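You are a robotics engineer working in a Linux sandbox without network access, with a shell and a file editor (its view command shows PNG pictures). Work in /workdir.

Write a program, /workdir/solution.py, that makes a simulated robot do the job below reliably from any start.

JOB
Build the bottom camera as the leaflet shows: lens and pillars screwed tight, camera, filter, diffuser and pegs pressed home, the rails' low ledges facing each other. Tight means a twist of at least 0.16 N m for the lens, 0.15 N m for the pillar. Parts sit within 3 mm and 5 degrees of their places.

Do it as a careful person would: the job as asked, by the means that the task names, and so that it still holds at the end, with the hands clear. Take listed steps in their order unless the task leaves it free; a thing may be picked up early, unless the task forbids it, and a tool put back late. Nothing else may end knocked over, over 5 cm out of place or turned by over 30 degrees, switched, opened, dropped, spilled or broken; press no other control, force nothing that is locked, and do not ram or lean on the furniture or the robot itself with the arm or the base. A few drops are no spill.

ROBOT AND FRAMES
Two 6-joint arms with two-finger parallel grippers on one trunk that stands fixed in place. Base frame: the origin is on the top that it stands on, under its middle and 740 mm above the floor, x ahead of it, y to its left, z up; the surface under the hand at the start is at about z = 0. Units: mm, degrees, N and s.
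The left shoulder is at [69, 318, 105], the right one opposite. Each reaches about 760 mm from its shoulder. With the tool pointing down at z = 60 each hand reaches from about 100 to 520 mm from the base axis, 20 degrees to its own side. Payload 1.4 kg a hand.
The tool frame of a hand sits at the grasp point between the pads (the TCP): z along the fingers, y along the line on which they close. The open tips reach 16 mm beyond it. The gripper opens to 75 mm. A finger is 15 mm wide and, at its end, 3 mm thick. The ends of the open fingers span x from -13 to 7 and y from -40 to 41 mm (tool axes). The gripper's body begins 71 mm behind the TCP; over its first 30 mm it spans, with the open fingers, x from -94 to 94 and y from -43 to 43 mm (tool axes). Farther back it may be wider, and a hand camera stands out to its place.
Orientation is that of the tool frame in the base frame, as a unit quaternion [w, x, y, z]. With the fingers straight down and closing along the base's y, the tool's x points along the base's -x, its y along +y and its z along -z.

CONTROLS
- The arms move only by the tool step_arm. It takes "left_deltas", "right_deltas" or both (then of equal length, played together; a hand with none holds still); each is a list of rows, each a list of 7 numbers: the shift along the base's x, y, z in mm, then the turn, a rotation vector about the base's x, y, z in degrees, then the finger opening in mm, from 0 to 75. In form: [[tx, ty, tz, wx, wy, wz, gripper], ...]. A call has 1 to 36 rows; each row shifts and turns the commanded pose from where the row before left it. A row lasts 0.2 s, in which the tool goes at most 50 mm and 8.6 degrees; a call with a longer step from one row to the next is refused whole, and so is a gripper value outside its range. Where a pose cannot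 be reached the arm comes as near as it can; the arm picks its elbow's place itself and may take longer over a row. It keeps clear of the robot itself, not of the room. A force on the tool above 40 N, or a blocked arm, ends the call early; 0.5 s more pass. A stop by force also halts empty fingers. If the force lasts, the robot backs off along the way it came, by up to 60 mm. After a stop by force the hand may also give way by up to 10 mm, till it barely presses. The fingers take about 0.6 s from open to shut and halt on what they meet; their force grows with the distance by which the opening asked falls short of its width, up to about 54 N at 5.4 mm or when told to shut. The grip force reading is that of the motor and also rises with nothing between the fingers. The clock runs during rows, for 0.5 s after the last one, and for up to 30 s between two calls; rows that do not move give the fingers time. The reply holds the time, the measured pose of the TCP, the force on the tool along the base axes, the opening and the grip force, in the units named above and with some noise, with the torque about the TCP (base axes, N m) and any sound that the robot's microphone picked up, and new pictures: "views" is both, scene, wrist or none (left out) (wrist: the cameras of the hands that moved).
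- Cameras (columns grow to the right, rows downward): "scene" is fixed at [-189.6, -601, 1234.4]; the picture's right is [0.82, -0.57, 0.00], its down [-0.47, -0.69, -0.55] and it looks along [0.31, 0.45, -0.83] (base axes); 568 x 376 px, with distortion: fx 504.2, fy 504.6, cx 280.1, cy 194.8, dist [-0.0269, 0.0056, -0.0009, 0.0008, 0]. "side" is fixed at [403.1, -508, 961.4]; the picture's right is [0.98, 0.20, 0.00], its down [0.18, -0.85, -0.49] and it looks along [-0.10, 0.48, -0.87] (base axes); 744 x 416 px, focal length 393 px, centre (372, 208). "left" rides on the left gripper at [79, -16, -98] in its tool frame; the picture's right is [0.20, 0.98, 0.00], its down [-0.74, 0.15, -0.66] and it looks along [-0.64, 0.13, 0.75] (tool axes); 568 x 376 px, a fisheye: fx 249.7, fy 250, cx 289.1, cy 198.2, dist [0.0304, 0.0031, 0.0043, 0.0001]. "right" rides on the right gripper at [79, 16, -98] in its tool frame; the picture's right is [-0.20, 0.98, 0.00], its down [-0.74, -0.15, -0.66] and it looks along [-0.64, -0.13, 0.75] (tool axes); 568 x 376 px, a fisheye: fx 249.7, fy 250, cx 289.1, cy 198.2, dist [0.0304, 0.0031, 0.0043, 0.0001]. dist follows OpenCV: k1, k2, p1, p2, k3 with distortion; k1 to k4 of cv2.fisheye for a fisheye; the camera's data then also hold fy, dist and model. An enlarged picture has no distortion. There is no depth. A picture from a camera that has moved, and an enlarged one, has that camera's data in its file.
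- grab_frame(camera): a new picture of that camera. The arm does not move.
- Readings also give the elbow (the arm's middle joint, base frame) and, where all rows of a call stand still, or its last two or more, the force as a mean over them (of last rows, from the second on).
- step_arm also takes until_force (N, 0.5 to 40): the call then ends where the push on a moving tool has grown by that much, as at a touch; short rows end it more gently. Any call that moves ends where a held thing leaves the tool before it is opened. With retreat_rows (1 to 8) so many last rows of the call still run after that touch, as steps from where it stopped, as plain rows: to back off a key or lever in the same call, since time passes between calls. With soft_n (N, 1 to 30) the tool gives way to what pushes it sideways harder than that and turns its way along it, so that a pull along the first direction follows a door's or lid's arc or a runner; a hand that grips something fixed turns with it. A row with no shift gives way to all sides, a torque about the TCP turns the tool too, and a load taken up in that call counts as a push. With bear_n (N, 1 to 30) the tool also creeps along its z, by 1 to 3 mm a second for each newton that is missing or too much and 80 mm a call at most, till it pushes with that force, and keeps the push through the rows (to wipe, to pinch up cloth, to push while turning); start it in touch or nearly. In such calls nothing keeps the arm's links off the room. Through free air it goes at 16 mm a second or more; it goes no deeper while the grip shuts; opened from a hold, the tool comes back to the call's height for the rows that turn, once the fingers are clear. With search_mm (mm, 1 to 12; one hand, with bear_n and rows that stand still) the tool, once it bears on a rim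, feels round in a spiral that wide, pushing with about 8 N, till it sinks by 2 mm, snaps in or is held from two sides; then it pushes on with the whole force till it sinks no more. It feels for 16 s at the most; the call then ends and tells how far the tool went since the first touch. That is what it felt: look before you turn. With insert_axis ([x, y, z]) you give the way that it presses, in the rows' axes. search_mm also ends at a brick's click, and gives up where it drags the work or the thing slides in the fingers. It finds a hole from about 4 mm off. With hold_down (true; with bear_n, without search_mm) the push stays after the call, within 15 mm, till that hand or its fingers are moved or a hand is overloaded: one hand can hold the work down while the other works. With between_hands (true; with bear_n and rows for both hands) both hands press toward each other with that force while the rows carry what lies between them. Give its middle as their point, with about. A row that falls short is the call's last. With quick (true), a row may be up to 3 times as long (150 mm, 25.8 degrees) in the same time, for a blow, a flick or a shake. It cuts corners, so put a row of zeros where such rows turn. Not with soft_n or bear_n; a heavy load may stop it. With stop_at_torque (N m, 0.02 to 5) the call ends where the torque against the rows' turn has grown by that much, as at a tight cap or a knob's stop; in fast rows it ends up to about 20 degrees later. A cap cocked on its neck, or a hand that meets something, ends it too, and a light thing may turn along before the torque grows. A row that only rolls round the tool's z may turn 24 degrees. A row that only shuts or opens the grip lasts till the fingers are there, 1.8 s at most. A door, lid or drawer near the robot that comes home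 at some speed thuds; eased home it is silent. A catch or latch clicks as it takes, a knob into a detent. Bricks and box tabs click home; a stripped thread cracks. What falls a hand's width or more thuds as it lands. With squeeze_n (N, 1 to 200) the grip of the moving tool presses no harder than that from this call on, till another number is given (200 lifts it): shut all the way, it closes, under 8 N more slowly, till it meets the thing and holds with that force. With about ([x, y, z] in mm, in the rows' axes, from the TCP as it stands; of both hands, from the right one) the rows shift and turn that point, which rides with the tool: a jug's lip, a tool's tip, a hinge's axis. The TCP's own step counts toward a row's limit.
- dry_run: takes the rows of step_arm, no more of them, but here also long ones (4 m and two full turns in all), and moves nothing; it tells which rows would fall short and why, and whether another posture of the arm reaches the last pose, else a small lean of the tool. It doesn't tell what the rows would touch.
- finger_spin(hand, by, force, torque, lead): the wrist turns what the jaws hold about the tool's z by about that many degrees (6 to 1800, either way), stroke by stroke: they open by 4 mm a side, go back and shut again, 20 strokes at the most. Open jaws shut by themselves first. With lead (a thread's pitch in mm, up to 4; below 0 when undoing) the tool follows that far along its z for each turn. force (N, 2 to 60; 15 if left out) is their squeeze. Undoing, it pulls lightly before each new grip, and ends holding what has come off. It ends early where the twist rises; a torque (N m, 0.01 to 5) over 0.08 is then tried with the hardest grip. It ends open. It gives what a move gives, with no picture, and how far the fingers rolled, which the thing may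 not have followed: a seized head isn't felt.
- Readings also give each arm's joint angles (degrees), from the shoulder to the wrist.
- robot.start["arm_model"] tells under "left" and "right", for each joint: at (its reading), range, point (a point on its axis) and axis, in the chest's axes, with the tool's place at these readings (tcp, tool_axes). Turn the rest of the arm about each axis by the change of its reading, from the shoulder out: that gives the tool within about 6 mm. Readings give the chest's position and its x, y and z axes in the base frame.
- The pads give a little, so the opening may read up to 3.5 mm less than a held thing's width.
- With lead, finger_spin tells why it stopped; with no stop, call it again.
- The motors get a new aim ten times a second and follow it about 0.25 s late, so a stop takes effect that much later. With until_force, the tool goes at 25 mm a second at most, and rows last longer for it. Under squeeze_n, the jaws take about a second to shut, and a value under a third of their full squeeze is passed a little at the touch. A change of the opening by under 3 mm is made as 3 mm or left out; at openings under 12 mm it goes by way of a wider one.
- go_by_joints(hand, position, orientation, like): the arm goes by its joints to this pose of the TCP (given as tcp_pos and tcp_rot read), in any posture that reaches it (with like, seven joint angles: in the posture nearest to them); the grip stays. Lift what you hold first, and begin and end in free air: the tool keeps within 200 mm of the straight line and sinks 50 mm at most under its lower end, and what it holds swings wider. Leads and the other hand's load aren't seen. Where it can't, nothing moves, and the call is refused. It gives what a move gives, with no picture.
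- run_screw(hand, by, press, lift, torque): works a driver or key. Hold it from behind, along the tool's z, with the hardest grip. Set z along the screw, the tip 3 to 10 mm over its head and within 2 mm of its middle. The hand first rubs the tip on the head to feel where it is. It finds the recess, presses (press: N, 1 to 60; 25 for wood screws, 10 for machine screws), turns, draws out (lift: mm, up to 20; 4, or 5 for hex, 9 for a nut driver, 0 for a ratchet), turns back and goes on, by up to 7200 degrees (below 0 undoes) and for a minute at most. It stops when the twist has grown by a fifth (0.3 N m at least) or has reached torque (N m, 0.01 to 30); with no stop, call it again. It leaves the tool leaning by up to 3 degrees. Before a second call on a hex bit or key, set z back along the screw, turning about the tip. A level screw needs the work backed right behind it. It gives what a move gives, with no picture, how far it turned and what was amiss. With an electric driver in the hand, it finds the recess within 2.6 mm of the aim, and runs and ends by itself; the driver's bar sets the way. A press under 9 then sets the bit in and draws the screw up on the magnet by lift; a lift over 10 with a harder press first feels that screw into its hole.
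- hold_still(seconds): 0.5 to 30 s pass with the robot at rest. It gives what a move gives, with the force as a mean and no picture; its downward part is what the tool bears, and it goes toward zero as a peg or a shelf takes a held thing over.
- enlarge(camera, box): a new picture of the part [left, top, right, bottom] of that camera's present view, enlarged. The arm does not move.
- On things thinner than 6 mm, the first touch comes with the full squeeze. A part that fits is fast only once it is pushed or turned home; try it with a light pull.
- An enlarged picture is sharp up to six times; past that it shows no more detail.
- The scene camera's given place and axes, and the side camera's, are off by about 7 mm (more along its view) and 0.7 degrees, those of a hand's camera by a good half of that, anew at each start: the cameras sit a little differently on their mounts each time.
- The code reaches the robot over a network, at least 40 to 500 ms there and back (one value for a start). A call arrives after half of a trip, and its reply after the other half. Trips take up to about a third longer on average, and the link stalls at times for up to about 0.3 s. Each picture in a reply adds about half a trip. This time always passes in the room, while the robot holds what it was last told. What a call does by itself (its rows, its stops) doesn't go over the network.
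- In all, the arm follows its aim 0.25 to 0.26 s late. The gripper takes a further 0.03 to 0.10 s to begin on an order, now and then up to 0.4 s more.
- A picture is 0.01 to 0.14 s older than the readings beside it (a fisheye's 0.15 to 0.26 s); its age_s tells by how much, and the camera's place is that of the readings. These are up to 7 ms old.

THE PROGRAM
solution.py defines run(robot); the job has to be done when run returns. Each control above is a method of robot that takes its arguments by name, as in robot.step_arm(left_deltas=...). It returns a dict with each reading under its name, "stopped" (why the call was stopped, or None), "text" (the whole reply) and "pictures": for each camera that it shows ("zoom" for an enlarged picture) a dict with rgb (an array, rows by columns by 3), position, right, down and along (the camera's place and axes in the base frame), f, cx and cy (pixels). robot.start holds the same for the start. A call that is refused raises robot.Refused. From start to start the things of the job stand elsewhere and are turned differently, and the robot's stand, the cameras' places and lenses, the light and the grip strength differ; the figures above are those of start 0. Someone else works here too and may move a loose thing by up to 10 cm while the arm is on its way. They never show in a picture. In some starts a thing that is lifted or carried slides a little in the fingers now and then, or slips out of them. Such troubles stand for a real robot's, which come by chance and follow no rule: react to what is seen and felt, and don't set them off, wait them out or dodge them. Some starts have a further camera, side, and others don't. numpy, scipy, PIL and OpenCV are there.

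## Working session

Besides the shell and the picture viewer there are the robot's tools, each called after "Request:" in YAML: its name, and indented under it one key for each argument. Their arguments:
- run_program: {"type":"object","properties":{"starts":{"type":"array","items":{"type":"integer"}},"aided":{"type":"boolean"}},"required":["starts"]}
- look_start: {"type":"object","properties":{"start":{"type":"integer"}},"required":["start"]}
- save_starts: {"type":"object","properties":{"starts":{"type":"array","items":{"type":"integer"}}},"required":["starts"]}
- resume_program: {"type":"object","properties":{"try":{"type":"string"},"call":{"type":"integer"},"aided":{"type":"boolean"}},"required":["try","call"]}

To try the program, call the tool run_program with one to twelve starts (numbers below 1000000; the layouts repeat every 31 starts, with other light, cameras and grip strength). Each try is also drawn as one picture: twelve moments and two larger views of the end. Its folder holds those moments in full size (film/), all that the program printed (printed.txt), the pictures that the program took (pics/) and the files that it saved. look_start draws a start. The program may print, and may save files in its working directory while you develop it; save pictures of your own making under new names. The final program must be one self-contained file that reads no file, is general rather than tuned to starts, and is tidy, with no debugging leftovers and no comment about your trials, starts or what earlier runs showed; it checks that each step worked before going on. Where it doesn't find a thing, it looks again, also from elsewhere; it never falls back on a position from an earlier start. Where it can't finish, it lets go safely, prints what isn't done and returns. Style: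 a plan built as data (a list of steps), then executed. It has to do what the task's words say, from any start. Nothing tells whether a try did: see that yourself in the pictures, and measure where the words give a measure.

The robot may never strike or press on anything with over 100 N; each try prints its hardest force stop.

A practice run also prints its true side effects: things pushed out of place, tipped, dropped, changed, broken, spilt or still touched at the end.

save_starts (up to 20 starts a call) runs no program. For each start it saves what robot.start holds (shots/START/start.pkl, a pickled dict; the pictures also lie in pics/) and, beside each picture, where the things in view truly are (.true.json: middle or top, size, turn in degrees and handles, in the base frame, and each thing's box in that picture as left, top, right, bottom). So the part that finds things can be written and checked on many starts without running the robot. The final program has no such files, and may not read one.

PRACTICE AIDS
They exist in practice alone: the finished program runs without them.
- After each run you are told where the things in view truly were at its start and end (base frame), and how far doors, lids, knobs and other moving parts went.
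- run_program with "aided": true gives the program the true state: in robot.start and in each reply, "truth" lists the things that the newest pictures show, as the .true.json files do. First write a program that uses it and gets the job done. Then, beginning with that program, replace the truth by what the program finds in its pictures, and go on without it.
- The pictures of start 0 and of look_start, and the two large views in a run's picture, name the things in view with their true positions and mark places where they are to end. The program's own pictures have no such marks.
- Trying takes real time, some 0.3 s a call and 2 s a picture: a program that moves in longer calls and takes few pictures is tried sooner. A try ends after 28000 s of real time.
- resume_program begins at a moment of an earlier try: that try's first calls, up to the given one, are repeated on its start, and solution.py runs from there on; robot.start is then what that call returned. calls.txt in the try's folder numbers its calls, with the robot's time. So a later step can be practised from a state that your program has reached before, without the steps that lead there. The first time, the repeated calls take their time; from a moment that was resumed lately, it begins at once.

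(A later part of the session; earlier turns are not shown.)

Request:
run_program:
  starts: [131,132,133,134,135,136,137,138,139,140]

```text
start 131: the program ran to its end; ended at 3182 s after 1271 calls; force stops 1, the hardest at 40 N; side effects: none; picture: runs/045_start131/film.png
truly, at the start (base frame, mm): camera base middle [336.0, 86.0, 13.0], turned -177.0 degrees; carrier plate middle [291.0, -90.0, 22.0], turned -168.0 degrees; ring light middle [301.0, -282.0, 14.0], turned -160.0 degrees; board rail middle [392.0, 307.0, 8.0], turned -103.0 degrees; board rail middle [509.0, 98.0, 8.0], turned -102.0 degrees; camera middle [147.0, 212.0, 23.0], turned 100.0 degrees; lens middle [464.0, 222.0, 17.0], turned -141.0 degrees; lens filter middle [311.0, 351.0, 6.0], turned -71.0 degrees; pillar middle [285.0, 447.0, 13.0], turned 74.0 degrees; pillar middle [304.0, 243.0, 13.0], turned -175.0 degrees; pillar middle [443.0, 578.0, 13.0], turned -105.0 degrees; pillar middle [130.0, 489.0, 13.0], turned -25.0 degrees; diffuser ring middle [512.0, -311.0, 8.0], turned -138.0 degrees; brass peg middle [479.0, 472.0, 40.0], turned -96.0 degrees; brass peg middle [474.0, 422.0, 40.0], turned -96.0 degrees; brass peg middle [469.0, 372.0, 40.0], turned -96.0 degrees
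truly, at the end (base frame, mm): camera base middle [336.0, 86.0, 13.0], turned -177.0 degrees; carrier plate middle [335.0, 86.0, 102.0], turned -177.0 degrees; ring light middle [334.0, 86.0, 113.0], turned -109.0 degrees; board rail middle [336.0, 57.0, 157.0], turned -176.0 degrees; board rail middle [332.0, 113.0, 157.0], turned 3.0 degrees; camera middle [335.0, 86.0, 37.0], turned 94.0 degrees; lens middle [335.0, 86.0, 79.0], turned -94.0 degrees; lens filter middle [335.0, 86.0, 101.0], turned -109.0 degrees; pillar middle [411.0, 37.0, 61.0], turned 126.0 degrees; pillar middle [267.0, 28.0, 61.0], turned 48.0 degrees; pillar middle [260.0, 136.0, 61.0], turned 79.0 degrees; pillar middle [404.0, 145.0, 61.0], turned 160.0 degrees; diffuser ring middle [334.0, 86.0, 130.0], turned -73.0 degrees; brass peg middle [397.0, 118.0, 125.0], turned -130.0 degrees; brass peg middle [400.0, 62.0, 125.0], turned -146.0 degrees; brass peg middle [269.0, 110.0, 125.0], turned -142.0 degrees
lens: the lens is not where it was
peg: the peg has slid in the fingers
rail: the arm was stopped: stopped in row 6 (left hand): the force on the tool passed its limit at 40 N (the readings are from after the stop); the commanded pose is now the measured one

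start 132: the program crashed; ended at 3864 s after 1662 calls; force stops 6, the hardest at 40 N; side effects: bc peg is still touched; picture: runs/045_start132/film.png
truly, at the start (base frame, mm): camera base middle [299.0, -149.0, 13.0], turned -92.0 degrees; carrier plate middle [247.0, -382.0, 22.0], turned 57.0 degrees; ring light middle [249.0, -566.0, 14.0], turned -165.0 degrees; board rail middle [326.0, -14.0, 8.0], turned 174.0 degrees; board rail middle [405.0, -358.0, 8.0], turned 93.0 degrees; camera middle [87.0, 91.0, 23.0], turned 118.0 degrees; lens middle [201.0, 172.0, 17.0], turned 11.0 degrees; lens filter middle [449.0, -74.0, 6.0], turned -113.0 degrees; pillar middle [328.0, 359.0, 13.0], turned -96.0 degrees; pillar middle [554.0, 243.0, 13.0], turned 9.0 degrees; pillar middle [350.0, 170.0, 13.0], turned -48.0 degrees; pillar middle [608.0, 142.0, 13.0], turned -141.0 degrees; diffuser ring middle [537.0, -471.0, 8.0], turned 82.0 degrees; brass peg middle [443.0, 206.0, 40.0], turned -90.0 degrees; brass peg middle [443.0, 156.0, 40.0], turned -90.0 degrees; brass peg middle [443.0, 106.0, 40.0], turned -90.0 degrees
truly, at the end (base frame, mm): camera base middle [299.0, -149.0, 13.0], turned -92.0 degrees; carrier plate middle [299.0, -149.0, 102.0], turned 88.0 degrees; ring light middle [298.0, -149.0, 113.0], turned -59.0 degrees; board rail middle [326.0, -14.0, 8.0], turned 174.0 degrees; board rail middle [405.0, -358.0, 8.0], turned 93.0 degrees; camera middle [299.0, -149.0, 37.0], turned 178.0 degrees; lens middle [299.0, -149.0, 79.0], turned 144.0 degrees; lens filter middle [299.0, -149.0, 101.0], turned -109.0 degrees; pillar middle [350.0, -223.0, 61.0], turned 57.0 degrees; pillar middle [248.0, -75.0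, 61.0], turned 94.0 degrees; pillar middle [242.0, -219.0, 61.0], turned 82.0 degrees; pillar middle [356.0, -79.0, 61.0], turned -128.0 degrees; diffuser ring middle [298.0, -149.0, 130.0], turned 145.0 degrees; brass peg middle [325.0, -213.0, 138.0], turned -64.0 degrees; brass peg middle [443.0, 156.0, 40.0], turned -90.0 degrees; brass peg middle [444.0, 106.0, 40.0], turned -90.0 degrees
llar: the arm was stopped: stopped in row 11 (left hand): the force on the tool passed its limit at 40 N (the readings are from after the stop); the commanded pose is now the measured one
pillar: the arm was stopped: stopped in row 10 (left hand): the force on the tool passed its limit at 40 N (the readings are from after the stop); the commanded pose is now the measured one
pillar: the hand doesn't get to where it is sent
diffuser: the arm was stopped: stopped in row 6 (right hand): the held thing left the tool; the commanded pose is now the measured one
diffuser: the arm was stopped: stopped in row 6 (right hand): the held thing left the tool; the commanded pose is now the measured one
peg: the arm was stopped: short by 3.0 mm and 1.0 degrees
CUT OFF by the practice clock
Traceback (most recent call last):
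  File "solution.py", line 2419, in run
    _run(Timed())
    ~~~~^^^^^^^^^
  File "solution.py", line 2393, in run
    carry_out(cell, step)
    ~~~~~~~~~^^^^^^^^^^^^
  File "solution.py", line 2348, in carry_out
    if not persist(cell, step, part, ATTEMPTS):
           ~~~~~~~^^^^^^^^^^^^^^^^^^^^^^^^^^^^
  File "solution.py", line 2334, in persist
    mount(cell, step, part, cell.the(step.on))
    ~~~~~^^^^^^^^^^^^^^^^^^^^^^^^^^^^^^^^^^^^^
  File "solution.py", line 2264, in mount
    lower_in(cell, arm, step, support)
    ~~~~~~~~^^^^^^^^^^^^^^^^^^^^^^^^^^
  File "solution.py", line 2126, in lower_in
    home_in(cell, arm, lambda: target(step.free + 6, aside), part.value[:3, 3], [part, support], 0.8)
    ~~~~~~~^^^^^^^^^^^^^^^^^^^^^^^^^^^^^^^^^^^^^^^^^^^^^^^^^^^^^^^^^^^^^^^^^^^^^^^^^^^^^^^^^^^^^^^^^^
  File "solution.py", line 1915, in home_in
    see(cell, arm, *watched)
    ~~~^^^^^^^^^^^^^^^^^^^^^
  File "solution.py", line 1898, in see
    if not (cell.look(arm, part, support) or cell.look(arm, part, support)):
            ~~~~~~~~~^^^^^^^^^^^^^^^^^^^^
  File "solution.py", line 1325, in look
    view = arm.picture(np.vstack([outline, outline - 20 * EZ]) if support else outline)
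  File "solution.py", line 941, in picture
    view = View(self.robot.enlarge(camera=self.side, box=box)["pictures"]["zoom"])
                ^^^^^^^^^^^^^^^^^^
  File "solution.py", line 2416, in __getattr__
    raise CutOff
<run_path>.run.<locals>.CutOff

start 133: the program ran to its end; ended at 3439 s after 1504 calls; force stops 0; side effects: none; picture: runs/045_start133/film.png
truly, at the start (base frame, mm): camera base middle [239.0, -211.0, 13.0], turned 179.0 degrees; carrier plate middle [227.0, -416.0, 22.0], turned -86.0 degrees; ring light middle [349.0, -655.0, 14.0], turned 95.0 degrees; board rail middle [493.0, -68.0, 8.0], turned -90.0 degrees; board rail middle [425.0, -267.0, 8.0], turned -25.0 degrees; camera middle [190.0, 38.0, 23.0], turned 97.0 degrees; lens middle [406.0, -103.0, 17.0], turned 97.0 degrees; lens filter middle [81.0, 96.0, 6.0], turned -169.0 degrees; pillar middle [325.0, 16.0, 13.0], turned -148.0 degrees; pillar middle [317.0, 192.0, 13.0], turned 41.0 degrees; pillar middle [172.0, 249.0, 13.0], turned -126.0 degrees; pillar middle [530.0, 129.0, 13.0], turned -83.0 degrees; diffuser ring middle [393.0, -421.0, 8.0], turned 24.0 degrees; brass peg middle [438.0, 205.0, 40.0], turned -90.0 degrees; brass peg middle [438.0, 155.0, 40.0], turned -90.0 degrees; brass peg middle [438.0, 105.0, 40.0], turned -90.0 degrees
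truly, at the end (base frame, mm): camera base middle [239.0, -210.0, 13.0], turned 179.0 degrees; carrier plate middle [239.0, -211.0, 102.0], turned -1.0 degrees; ring light middle [239.0, -211.0, 113.0], turned 170.0 degrees; board rail middle [239.0, -238.0, 158.0], turned 179.0 degrees; board rail middle [240.0, -183.0, 157.0], turned -1.0 degrees; camera middle [239.0, -210.0, 37.0], turned 88.0 degrees; lens middle [239.0, -210.0, 79.0], turned -47.0 degrees; lens filter middle [239.0, -210.0, 101.0], turned 150.0 degrees; pillar middle [312.0, -158.0, 61.0], turned 134.0 degrees; pillar middle [310.0, -266.0, 61.0], turned 77.0 degrees; pillar middle [168.0, -154.0, 61.0], turned 135.0 degrees; pillar middle [166.0, -262.0, 61.0], turned 75.0 degrees; diffuser ring middle [239.0, -211.0, 130.0], turned 56.0 degrees; brass peg middle [304.0, -184.0, 125.0], turned -152.0 degrees; brass peg middle [303.0, -240.0, 125.0], turned 177.0 degrees; brass peg middle [175.0, -237.0, 125.0], turned -135.0 degrees
pillar: the pillar doesn't sit in its place
peg: the arm was stopped: stopped in row 25 (right hand): the held thing left the tool; the commanded pose is now the measured one
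peg: no free path

start 134: the program ran to its end; ended at 2723 s after 1238 calls; force stops 0; side effects: none; picture: runs/045_start134/film.png
truly, at the start (base frame, mm): camera base middle [323.0, -266.0, 13.0], turned -87.0 degrees; carrier plate middle [169.0, -475.0, 16.0], turned -107.0 degrees; ring light middle [287.0, -701.0, 14.0], turned -164.0 degrees; board rail middle [434.0, -277.0, 8.0], turned -83.0 degrees; board rail middle [434.0, -461.0, 8.0], turned 105.0 degrees; camera middle [275.0, -107.0, 23.0], turned -118.0 degrees; lens middle [255.0, 216.0, 17.0], turned -162.0 degrees; lens filter middle [405.0, 210.0, 6.0], turned -107.0 degrees; pillar middle [180.0, -140.0, 13.0], turned -23.0 degrees; pillar middle [535.0, 19.0, 13.0], turned -98.0 degrees; pillar middle [247.0, 33.0, 13.0], turned -147.0 degrees; pillar middle [116.0, -10.0, 13.0], turned 59.0 degrees; diffuser ring middle [520.0, -672.0, 8.0], turned -106.0 degrees; brass peg middle [435.0, 114.0, 40.0], turned -95.0 degrees; brass peg middle [430.0, 64.0, 40.0], turned -95.0 degrees; brass peg middle [426.0, 14.0, 40.0], turned -95.0 degrees
truly, at the end (base frame, mm): camera base middle [323.0, -266.0, 13.0], turned -87.0 degrees; carrier plate middle [323.0, -265.0, 102.0], turned -87.0 degrees; ring light middle [323.0, -265.0, 113.0], turned -74.0 degrees; board rail middle [295.0, -267.0, 157.0], turned 93.0 degrees; board rail middle [351.0, -264.0, 157.0], turned -86.0 degrees; camera middle [323.0, -266.0, 37.0], turned -177.0 degrees; lens middle [323.0, -266.0, 79.0], turned -64.0 degrees; lens filter middle [323.0, -266.0, 102.0], turned 140.0 degrees; pillar middle [265.0, -197.0, 61.0], turned -82.0 degrees; pillar middle [273.0, -340.0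, 61.0], turned 117.0 degrees; pillar middle [373.0, -191.0, 61.0], turned 14.0 degrees; pillar middle [381.0, -335.0, 61.0], turned -57.0 degrees; diffuser ring middle [323.0, -265.0, 130.0], turned -58.0 degrees; brass peg middle [355.0, -327.0, 125.0], turned -117.0 degrees; brass peg middle [299.0, -331.0, 125.0], turned -118.0 degrees; brass peg middle [347.0, -200.0, 125.0], turned -132.0 degrees
pillar: the arm was stopped: stopped in row 24 (right hand): the held thing left the tool; the commanded pose is now the measured one
pillar: the pillar is not where it was
pillar: the pillar has slid in the fingers
plate: the plate has slid in the fingers
rail: the place is out of reach

start 135: the program crashed; ended at 3488 s after 1534 calls; force stops 0; side effects: bc rail is still touched; picture: runs/045_start135/film.png
truly, at the start (base frame, mm): camera base middle [400.0, -208.0, 13.0], turned -130.0 degrees; carrier plate middle [409.0, -508.0, 15.0], turned 35.0 degrees; ring light middle [676.0, -484.0, 14.0], turned -143.0 degrees; board rail middle [290.0, -358.0, 8.0], turned 145.0 degrees; board rail middle [518.0, -105.0, 8.0], turned -52.0 degrees; camera middle [336.0, -47.0, 23.0], turned -32.0 degrees; lens middle [6.0, -165.0, 17.0], turned 89.0 degrees; lens filter middle [184.0, -58.0, 6.0], turned -126.0 degrees; pillar middle [201.0, -116.0, 13.0], turned -134.0 degrees; pillar middle [102.0, 75.0, 13.0], turned 96.0 degrees; pillar middle [279.0, 152.0, 13.0], turned -151.0 degrees; pillar middle [256.0, 212.0, 13.0], turned 76.0 degrees; diffuser ring middle [714.0, -250.0, 8.0], turned -80.0 degrees; brass peg middle [165.0, 172.0, 40.0], turned -45.0 degrees; brass peg middle [200.0, 136.0, 40.0], turned -45.0 degrees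; brass peg middle [235.0, 101.0, 40.0], turned -45.0 degrees
truly, at the end (base frame, mm): camera base middle [400.0, -208.0, 13.0], turned -130.0 degrees; carrier plate middle [400.0, -208.0, 102.0], turned 50.0 degrees; ring light middle [400.0, -208.0, 113.0], turned -86.0 degrees; board rail middle [422.0, -227.0, 183.0], turned -129.0 degrees; board rail middle [518.0, -105.0, 8.0], turned -52.0 degrees; camera middle [400.0, -208.0, 37.0], turned -40.0 degrees; lens middle [400.0, -208.0, 79.0], turned -166.0 degrees; lens filter middle [400.0, -208.0, 101.0], turned -167.0 degrees; pillar middle [404.0, -118.0, 61.0], turned -137.0 degrees; pillar middle [313.0, -229.0, 61.0], turned 132.0 degrees; pillar middle [488.0, -187.0, 61.0], turned 158.0 degrees; pillar middle [396.0, -298.0, 61.0], turned 98.0 degrees; diffuser ring middle [400.0, -208.0, 130.0], turned -80.0 degrees; brass peg middle [462.0, -176.0, 125.0], turned -145.0 degrees; brass peg middle [381.0, -275.0, 125.0], turned -115.0 degrees; brass peg middle [419.0, -141.0, 125.0], turned -86.0 degrees
pillar: the pillar doesn't go into its seat
CUT OFF by the practice clock
Traceback (most recent call last):
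  File "solution.py", line 2419, in run
    _run(Timed())
    ~~~~^^^^^^^^^
  File "solution.py", line 2393, in run
    carry_out(cell, step)
    ~~~~~~~~~^^^^^^^^^^^^
  File "solution.py", line 2348, in carry_out
    if not persist(cell, step, part, ATTEMPTS):
           ~~~~~~~^^^^^^^^^^^^^^^^^^^^^^^^^^^^
  File "solution.py", line 2334, in persist
    mount(cell, step, part, cell.the(step.on))
    ~~~~~^^^^^^^^^^^^^^^^^^^^^^^^^^^^^^^^^^^^^
  File "solution.py", line 2264, in mount
    lower_in(cell, arm, step, support)
    ~~~~~~~~^^^^^^^^^^^^^^^^^^^^^^^^^^
  File "solution.py", line 2126, in lower_in
    home_in(cell, arm, lambda: target(step.free + 6, aside), part.value[:3, 3], [part, support], 0.8)
    ~~~~~~~^^^^^^^^^^^^^^^^^^^^^^^^^^^^^^^^^^^^^^^^^^^^^^^^^^^^^^^^^^^^^^^^^^^^^^^^^^^^^^^^^^^^^^^^^^
  File "solution.py", line 1914, in home_in
    arm.come_down(target(), point, rise)
    ~~~~~~~~~~~~~^^^^^^^^^^^^^^^^^^^^^^^
  File "solution.py", line 910, in come_down
    self.follow([out, out, (out + goal) / 2, goal], 6)
    ~~~~~~~~~~~^^^^^^^^^^^^^^^^^^^^^^^^^^^^^^^^^^^^^^^
  File "solution.py", line 885, in follow
    if reason := self.send(aims + aims[-1:] * rest):
                 ~~~~~~~~~^^^^^^^^^^^^^^^^^^^^^^^^^
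  File "solution.py", line 851, in send
    reply = self.call("step_arm", **{f"{self.side}_deltas": rows}, **options)
  File "solution.py", line 838, in call
    self.reply = getattr(self.robot, control)(**arguments)
                 ~~~~~~~^^^^^^^^^^^^^^^^^^^^^
  File "solution.py", line 2416, in __getattr__
    raise CutOff
<run_path>.run.<locals>.CutOff

start 136: the program crashed; ended at 3309 s after 1542 calls; force stops 0; side effects: bc rail is still touched; picture: runs/045_start136/film.png
truly, at the start (base frame, mm): camera base middle [190.0, -51.0, 13.0], turned 175.0 degrees; carrier plate middle [391.0, -282.0, 22.0], turned 164.0 degrees; ring light middle [180.0, -474.0, 14.0], turned -125.0 degrees; board rail middle [340.0, 58.0, 8.0], turned 79.0 degrees; board rail middle [468.0, -140.0, 8.0], turned -81.0 degrees; camera middle [203.0, -214.0, 23.0], turned 125.0 degrees; lens middle [209.0, 88.0, 17.0], turned -65.0 degrees; lens filter middle [324.0, 295.0, 6.0], turned 101.0 degrees; pillar middle [559.0, 244.0, 13.0], turned -124.0 degrees; pillar middle [322.0, -155.0, 13.0], turned -7.0 degrees; pillar middle [205.0, 338.0, 13.0], turned -64.0 degrees; pillar middle [264.0, 182.0, 13.0], turned -18.0 degrees; diffuser ring middle [535.0, -452.0, 8.0], turned -45.0 degrees; brass peg middle [442.0, 265.0, 40.0], turned -87.0 degrees; brass peg middle [444.0, 215.0, 40.0], turned -87.0 degrees; brass peg middle [446.0, 165.0, 40.0], turned -87.0 degrees
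truly, at the end (base frame, mm): camera base middle [189.0, -52.0, 13.0], turned 175.0 degrees; carrier plate middle [189.0, -52.0, 102.0], turned 175.0 degrees; ring light middle [190.0, -52.0, 113.0], turned -8.0 degrees; board rail middle [184.0, -76.0, 171.0], turned 175.0 degrees; board rail middle [193.0, -25.0, 157.0], turned -5.0 degrees; camera middle [190.0, -52.0, 37.0], turned 174.0 degrees; lens middle [190.0, -52.0, 79.0], turned -172.0 degrees; lens filter middle [190.0, -52.0, 101.0], turned 43.0 degrees; pillar middle [256.0, -112.0, 61.0], turned 60.0 degrees; pillar middle [113.0, -99.0, 61.0], turned -93.0 degrees; pillar middle [123.0, 9.0, 61.0], turned 106.0 degrees; pillar middle [266.0, -5.0, 61.0], turned -134.0 degrees; diffuser ring middle [190.0, -52.0, 130.0], turned 13.0 degrees; brass peg middle [128.0, -18.0, 125.0], turned -156.0 degrees; brass peg middle [256.0, -30.0, 125.0], turned -125.0 degrees; brass peg middle [252.0, -86.0, 125.0], turned -126.0 degrees
filter: the filter is not where it was
pillar: the pillar doesn't sit in its place
pillar: the pillar has slid in the fingers
pillar: the pillar is not where it was
CUT OFF by the practice clock
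Traceback (most recent call last):
  File "solution.py", line 2419, in run
    _run(Timed())
    ~~~~^^^^^^^^^
  File "solution.py", line 2393, in run
    carry_out(cell, step)
    ~~~~~~~~~^^^^^^^^^^^^
  File "solution.py", line 2348, in carry_out
    if not persist(cell, step, part, ATTEMPTS):
           ~~~~~~~^^^^^^^^^^^^^^^^^^^^^^^^^^^^
  File "solution.py", line 2334, in persist
    mount(cell, step, part, cell.the(step.on))
    ~~~~~^^^^^^^^^^^^^^^^^^^^^^^^^^^^^^^^^^^^^
  File "solution.py", line 2264, in mount
    lower_in(cell, arm, step, support)
    ~~~~~~~~^^^^^^^^^^^^^^^^^^^^^^^^^^
  File "solution.py", line 2126, in lower_in
    home_in(cell, arm, lambda: target(step.free + 6, aside), part.value[:3, 3], [part, support], 0.8)
    ~~~~~~~^^^^^^^^^^^^^^^^^^^^^^^^^^^^^^^^^^^^^^^^^^^^^^^^^^^^^^^^^^^^^^^^^^^^^^^^^^^^^^^^^^^^^^^^^^
  File "solution.py", line 1914, in home_in
    arm.come_down(target(), point, rise)
    ~~~~~~~~~~~~~^^^^^^^^^^^^^^^^^^^^^^^
  File "solution.py", line 910, in come_down
    self.follow([out, out, (out + goal) / 2, goal], 6)
    ~~~~~~~~~~~^^^^^^^^^^^^^^^^^^^^^^^^^^^^^^^^^^^^^^^
  File "solution.py", line 885, in follow
    if reason := self.send(aims + aims[-1:] * rest):
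                 ~~~~~~~~~^^^^^^^^^^^^^^^^^^^^^^^^^
  File "solution.py", line 851, in send
    reply = self.call("step_arm", **{f"{self.side}_deltas": rows}, **options)
  File "solution.py", line 838, in call
    self.reply = getattr(self.robot, control)(**arguments)
                 ~~~~~~~^^^^^^^^^^^^^^^^^^^^^
  File "solution.py", line 2416, in __getattr__
    raise CutOff
<run_path>.run.<locals>.CutOff

start 137: the program ran to its end; ended at 2548 s after 1144 calls; force stops 0; side effects: none; picture: runs/045_start137/film.png
truly, at the start (base frame, mm): camera base middle [258.0, -215.0, 13.0], turned -63.0 degrees; carrier plate middle [132.0, -494.0, 17.0], turned 146.0 degrees; ring light middle [545.0, -564.0, 14.0], turned -89.0 degrees; board rail middle [411.0, -361.0, 8.0], turned 173.0 degrees; board rail middle [480.0, -155.0, 8.0], turned -92.0 degrees; camera middle [344.0, 251.0, 23.0], turned -26.0 degrees; lens middle [104.0, -4.0, 17.0], turned 163.0 degrees; lens filter middle [374.0, -46.0, 6.0], turned 172.0 degrees; pillar middle [422.0, -130.0, 13.0], turned -128.0 degrees; pillar middle [566.0, 42.0, 13.0], turned 133.0 degrees; pillar middle [376.0, 56.0, 13.0], turned -104.0 degrees; pillar middle [272.0, -31.0, 13.0], turned 13.0 degrees; diffuser ring middle [304.0, -680.0, 8.0], turned -171.0 degrees; brass peg middle [449.0, 115.0, 40.0], turned -88.0 degrees; brass peg middle [450.0, 65.0, 40.0], turned -88.0 degrees; brass peg middle [452.0, 15.0, 40.0], turned -88.0 degrees
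truly, at the end (base frame, mm): camera base middle [258.0, -215.0, 13.0], turned -63.0 degrees; carrier plate middle [257.0, -214.0, 102.0], turned -63.0 degrees; ring light middle [257.0, -214.0, 113.0], turned -42.0 degrees; board rail middle [283.0, -202.0, 157.0], turned -63.0 degrees; board rail middle [232.0, -226.0, 157.0], turned 117.0 degrees; camera middle [258.0, -215.0, 37.0], turned -64.0 degrees; lens middle [258.0, -215.0, 79.0], turned -50.0 degrees; lens filter middle [258.0, -215.0, 101.0], turned 151.0 degrees; pillar middle [177.0, -175.0, 61.0], turned -69.0 degrees; pillar middle [274.0, -126.0, 61.0], turned -20.0 degrees; pillar middle [242.0, -303.0, 61.0], turned -48.0 degrees; pillar middle [338.0, -255.0, 61.0], turned 24.0 degrees; diffuser ring middle [257.0, -214.0, 130.0], turned -93.0 degrees; brass peg middle [312.0, -259.0, 125.0], turned -64.0 degrees; brass peg middle [261.0, -284.0, 125.0], turned -93.0 degrees; brass peg middle [203.0, -169.0, 125.0], turned -79.0 degrees
peg: the arm was stopped: short by 3.0 mm and 1.0 degrees

start 138: the program crashed; ended at 3661 s after 1482 calls; force stops 2, the hardest at 40 N; side effects: bc peg is still touched; picture: runs/045_start138/film.png
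truly, at the start (base frame, mm): camera base middle [371.0, -58.0, 13.0], turned -91.0 degrees; carrier plate middle [422.0, -344.0, 21.0], turned -101.0 degrees; ring light middle [129.0, -460.0, 14.0], turned 17.0 degrees; board rail middle [486.0, -18.0, 8.0], turned -82.0 degrees; board rail middle [493.0, -195.0, 8.0], turned -92.0 degrees; camera middle [220.0, -32.0, 23.0], turned -119.0 degrees; lens middle [162.0, 61.0, 17.0], turned -177.0 degrees; lens filter middle [335.0, 168.0, 6.0], turned -101.0 degrees; pillar middle [315.0, 326.0, 13.0], turned -10.0 degrees; pillar middle [333.0, 432.0, 13.0], turned -115.0 degrees; pillar middle [452.0, 431.0, 13.0], turned -63.0 degrees; pillar middle [224.0, 390.0, 13.0], turned -87.0 degrees; diffuser ring middle [510.0, -511.0, 8.0], turned -170.0 degrees; brass peg middle [432.0, 308.0, 40.0], turned -87.0 degrees; brass peg middle [434.0, 258.0, 40.0], turned -87.0 degrees; brass peg middle [437.0, 208.0, 40.0], turned -87.0 degrees
truly, at the end (base frame, mm): camera base middle [370.0, -58.0, 13.0], turned -91.0 degrees; carrier plate middle [370.0, -58.0, 102.0], turned -91.0 degrees; ring light middle [370.0, -58.0, 113.0], turned 51.0 degrees; board rail middle [486.0, -18.0, 8.0], turned -82.0 degrees; board rail middle [493.0, -195.0, 8.0], turned -92.0 degrees; camera middle [370.0, -58.0, 37.0], turned 179.0 degrees; lens middle [370.0, -58.0, 79.0], turned 4.0 degrees; lens filter middle [370.0, -58.0, 101.0], turned 144.0 degrees; pillar middle [425.0, 13.0, 61.0], turned -19.0 degrees; pillar middle [317.0, 14.0, 61.0], turned 45.0 degrees; pillar middle [423.0, -131.0, 61.0], turned -128.0 degrees; pillar middle [315.0, -130.0, 61.0], turned 151.0 degrees; diffuser ring middle [370.0, -58.0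, 130.0], turned -65.0 degrees; brass peg middle [397.0, -122.0, 125.0], turned 33.0 degrees; brass peg middle [341.0, -121.0, 128.0], turned 0.0 degrees; brass peg middle [437.0, 208.0, 40.0], turned -87.0 degrees
filter: the arm was stopped: stopped in row 6 (right hand): the force on the tool passed its limit at 40 N (the readings are from after the stop); the commanded pose is now the measured one
filter: the arm was stopped: stopped in row 11 (right hand): the force on the tool passed its limit at 40 N (the readings are from after the stop); the commanded pose is now the measured one
pillar: the arm was stopped: stopped in row 20 (left hand): the held thing left the tool; the commanded pose is now the measured one
peg: the arm was stopped: stopped in row 9 (left hand): the arm was blocked; the commanded pose is now the measured one
peg: the peg doesn't go into its seat
peg: the place is out of reach
CUT OFF by the practice clock
Traceback (most recent call last):
  File "solution.py", line 2419, in run
    _run(Timed())
    ~~~~^^^^^^^^^
  File "solution.py", line 2393, in run
    carry_out(cell, step)
    ~~~~~~~~~^^^^^^^^^^^^
  File "solution.py", line 2348, in carry_out
    if not persist(cell, step, part, ATTEMPTS):
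           ~~~~~~~^^^^^^^^^^^^^^^^^^^^^^^^^^^^
  File "solution.py", line 2334, in persist
    mount(cell, step, part, cell.the(step.on))
    ~~~~~^^^^^^^^^^^^^^^^^^^^^^^^^^^^^^^^^^^^^
  File "solution.py", line 2264, in mount
    lower_in(cell, arm, step, support)
    ~~~~~~~~^^^^^^^^^^^^^^^^^^^^^^^^^^
  File "solution.py", line 2132, in lower_in
    if step.is_seated(part, support, lean(turn)) and (part.kind is not PEG or bear_down(cell, arm, step.seat)):
                                                                              ~~~~~~~~~^^^^^^^^^^^^^^^^^^^^^^
  File "solution.py", line 2156, in bear_down
    arm.follow([posture], 5, push=force)
    ~~~~~~~~~~^^^^^^^^^^^^^^^^^^^^^^^^^^
  File "solution.py", line 885, in follow
    if reason := self.send(aims + aims[-1:] * rest):
                 ~~~~~~~~~^^^^^^^^^^^^^^^^^^^^^^^^^
  File "solution.py", line 851, in send
    reply = self.call("step_arm", **{f"{self.side}_deltas": rows}, **options)
  File "solution.py", line 838, in call
    self.reply = getattr(self.robot, control)(**arguments)
                 ~~~~~~~^^^^^^^^^^^^^^^^^^^^^
  File "solution.py", line 2416, in __getattr__
    raise CutOff
<run_path>.run.<locals>.CutOff

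start 139: the program crashed; ended at 3573 s after 1556 calls; force stops 0; side effects: none; picture: runs/045_start139/film.png
truly, at the start (base frame, mm): camera base middle [334.0, 174.0, 13.0], turned -76.0 degrees; carrier plate middle [410.0, -170.0, 15.0], turned -165.0 degrees; ring light middle [273.0, -342.0, 14.0], turned 89.0 degrees; board rail middle [482.0, 250.0, 8.0], turned -105.0 degrees; board rail middle [480.0, 42.0, 8.0], turned -83.0 degrees; camera middle [296.0, 19.0, 23.0], turned 135.0 degrees; lens middle [204.0, 105.0, 17.0], turned 75.0 degrees; lens filter middle [494.0, 483.0, 6.0], turned -100.0 degrees; pillar middle [178.0, 215.0, 13.0], turned -179.0 degrees; pillar middle [312.0, 601.0, 13.0], turned -157.0 degrees; pillar middle [325.0, 451.0, 13.0], turned -102.0 degrees; pillar middle [134.0, 420.0, 13.0], turned -64.0 degrees; diffuser ring middle [499.0, -343.0, 8.0], turned -77.0 degrees; brass peg middle [425.0, 520.0, 40.0], turned -88.0 degrees; brass peg middle [427.0, 470.0, 40.0], turned -88.0 degrees; brass peg middle [429.0, 420.0, 40.0], turned -88.0 degrees
truly, at the end (base frame, mm): camera base middle [334.0, 174.0, 13.0], turned -76.0 degrees; carrier plate middle [334.0, 173.0, 102.0], turned -76.0 degrees; ring light middle [334.0, 173.0, 113.0], turned 157.0 degrees; board rail middle [482.0, 250.0, 8.0], turned -105.0 degrees; board rail middle [480.0, 42.0, 8.0], turned -83.0 degrees; camera middle [334.0, 174.0, 37.0], turned -166.0 degrees; lens middle [334.0, 174.0, 79.0], turned -152.0 degrees; lens filter middle [334.0, 174.0, 101.0], turned -83.0 degrees; pillar middle [265.0, 231.0, 61.0], turned 146.0 degrees; pillar middle [299.0, 91.0, 61.0], turned 104.0 degrees; pillar middle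 [404.0, 116.0, 61.0], turned 148.0 degrees; pillar middle [370.0, 256.0, 61.0], turned -156.0 degrees; diffuser ring middle [334.0, 173.0, 130.0], turned 51.0 degrees; brass peg middle [346.0, 242.0, 125.0], turned -138.0 degrees; brass peg middle [292.0, 228.0, 125.0], turned -106.0 degrees; brass peg middle [322.0, 104.0, 125.0], turned -139.0 degrees
filter: the filter is not where it was
filter: the filter has slid in the fingers
filter: the filter has slid in the fingers
ring light: the hand doesn't get to where it is sent
ring light: the ring light has slid in the fingers
diffuser: the diffuser is not where it was
diffuser: the diffuser is not where it was
diffuser: the diffuser is not where it was
CUT OFF by the practice clock
Traceback (most recent call last):
  File "solution.py", line 2419, in run
    _run(Timed())
    ~~~~^^^^^^^^^
  File "solution.py", line 2393, in run
    carry_out(cell, step)
    ~~~~~~~~~^^^^^^^^^^^^
  File "solution.py", line 2348, in carry_out
    if not persist(cell, step, part, ATTEMPTS):
           ~~~~~~~^^^^^^^^^^^^^^^^^^^^^^^^^^^^
  File "solution.py", line 2334, in persist
    mount(cell, step, part, cell.the(step.on))
    ~~~~~^^^^^^^^^^^^^^^^^^^^^^^^^^^^^^^^^^^^^
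  File "solution.py", line 2263, in mount
    arm = fetch(cell, part, support.pose @ step.place, step.leeway)
  File "solution.py", line 2022, in fetch
    pick(cell, arm, part, grasp)
    ~~~~^^^^^^^^^^^^^^^^^^^^^^^^
  File "solution.py", line 1938, in pick
    approach(cell, arm, part, grasp, turn)
    ~~~~~~~~^^^^^^^^^^^^^^^^^^^^^^^^^^^^^^
  File "solution.py", line 1924, in approach
    arm.set_grip(grasp.opening + lean(turn))
    ~~~~~~~~~~~~^^^^^^^^^^^^^^^^^^^^^^^^^^^^
  File "solution.py", line 926, in set_grip
    self.send([self.aim] * 3, squeeze_n=squeeze)
    ~~~~~~~~~^^^^^^^^^^^^^^^^^^^^^^^^^^^^^^^^^^^
  File "solution.py", line 851, in send
    reply = self.call("step_arm", **{f"{self.side}_deltas": rows}, **options)
  File "solution.py", line 838, in call
    self.reply = getattr(self.robot, control)(**arguments)
                 ~~~~~~~^^^^^^^^^^^^^^^^^^^^^
  File "solution.py", line 2416, in __getattr__
    raise CutOff
<run_path>.run.<locals>.CutOff

start 140: the program ran to its end; ended at 2544 s after 1065 calls; force stops 0; side effects: none; picture: runs/045_start140/film.png
truly, at the start (base frame, mm): camera base middle [258.0, -170.0, 13.0], turned -9.0 degrees; carrier plate middle [347.0, -390.0, 16.0], turned 94.0 degrees; ring light middle [134.0, -476.0, 14.0], turned 100.0 degrees; board rail middle [460.0, -171.0, 8.0], turned -90.0 degrees; board rail middle [466.0, -471.0, 8.0], turned -91.0 degrees; camera middle [406.0, -138.0, 23.0], turned 46.0 degrees; lens middle [181.0, 44.0, 17.0], turned -42.0 degrees; lens filter middle [260.0, 87.0, 6.0], turned 132.0 degrees; pillar middle [414.0, 166.0, 13.0], turned 179.0 degrees; pillar middle [327.0, -23.0, 13.0], turned 164.0 degrees; pillar middle [560.0, 55.0, 13.0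], turned 127.0 degrees; pillar middle [342.0, 246.0, 13.0], turned 46.0 degrees; diffuser ring middle [474.0, -687.0, 8.0], turned 170.0 degrees; brass peg middle [438.0, 105.0, 40.0], turned -90.0 degrees; brass peg middle [438.0, 55.0, 40.0], turned -90.0 degrees; brass peg middle [438.0, 5.0, 40.0], turned -90.0 degrees
truly, at the end (base frame, mm): camera base middle [258.0, -170.0, 13.0], turned -9.0 degrees; carrier plate middle [258.0, -170.0, 102.0], turned 171.0 degrees; ring light middle [257.0, -170.0, 113.0], turned 145.0 degrees; board rail middle [261.0, -142.0, 157.0], turned -9.0 degrees; board rail middle [253.0, -198.0, 157.0], turned 171.0 degrees; camera middle [258.0, -170.0, 37.0], turned 81.0 degrees; lens middle [258.0, -170.0, 79.0], turned -68.0 degrees; lens filter middle [258.0, -170.0, 101.0], turned 112.0 degrees; pillar middle [178.0, -212.0, 61.0], turned -25.0 degrees; pillar middle [195.0, -105.0, 61.0], turned -110.0 degrees; pillar middle [320.0, -235.0, 61.0], turned -42.0 degrees; pillar middle [337.0, -128.0, 61.0], turned 80.0 degrees; diffuser ring middle [257.0, -170.0, 130.0], turned -110.0 degrees; brass peg middle [325.0, -152.0, 125.0], turned -68.0 degrees; brass peg middle [317.0, -207.0, 125.0], turned -84.0 degrees; brass peg middle [190.0, -187.0, 125.0], turned -112.0 degrees
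pillar: the pillar has slid in the fingers
pillar: the pillar has slid in the fingers
peg: the peg has slid in the fingers
peg: the peg has slid in the fingers
```

```bash
cp /workdir/dev/final_C.py /workdir/solution.py && cd /workdir && python -c "import ast;t=ast.parse(open('/workdir/solution.py').read());print('parses; run defined:',any(getattr(n,'name','')=='run' for n in t.body))" && grep -nE "time\.time|datetime|open\(|pickle|truth" solution.py; tail -14 solution.py
```

```text
parses; run defined: True
2142:def ease_open(arm):
2212:    ease_open(arm)
2238:        ease_open(arm)
2290:                ease_open(arm)


def run(robot):
    cell = Cell(robot)
    try:
        survey(cell, STOCK)
        for step in PLAN:
            carry_out(cell, step)
    except (Trouble, robot.Refused) as trouble:
        print(f"Stopped: {trouble}. Not mounted:", ", ".join(step.kind.name for step in PLAN[len(cell.mounted):]))
        with suppress(Trouble, robot.Refused):
            recover(cell)
    with suppress(Trouble, robot.Refused):
        let_go(cell)
```

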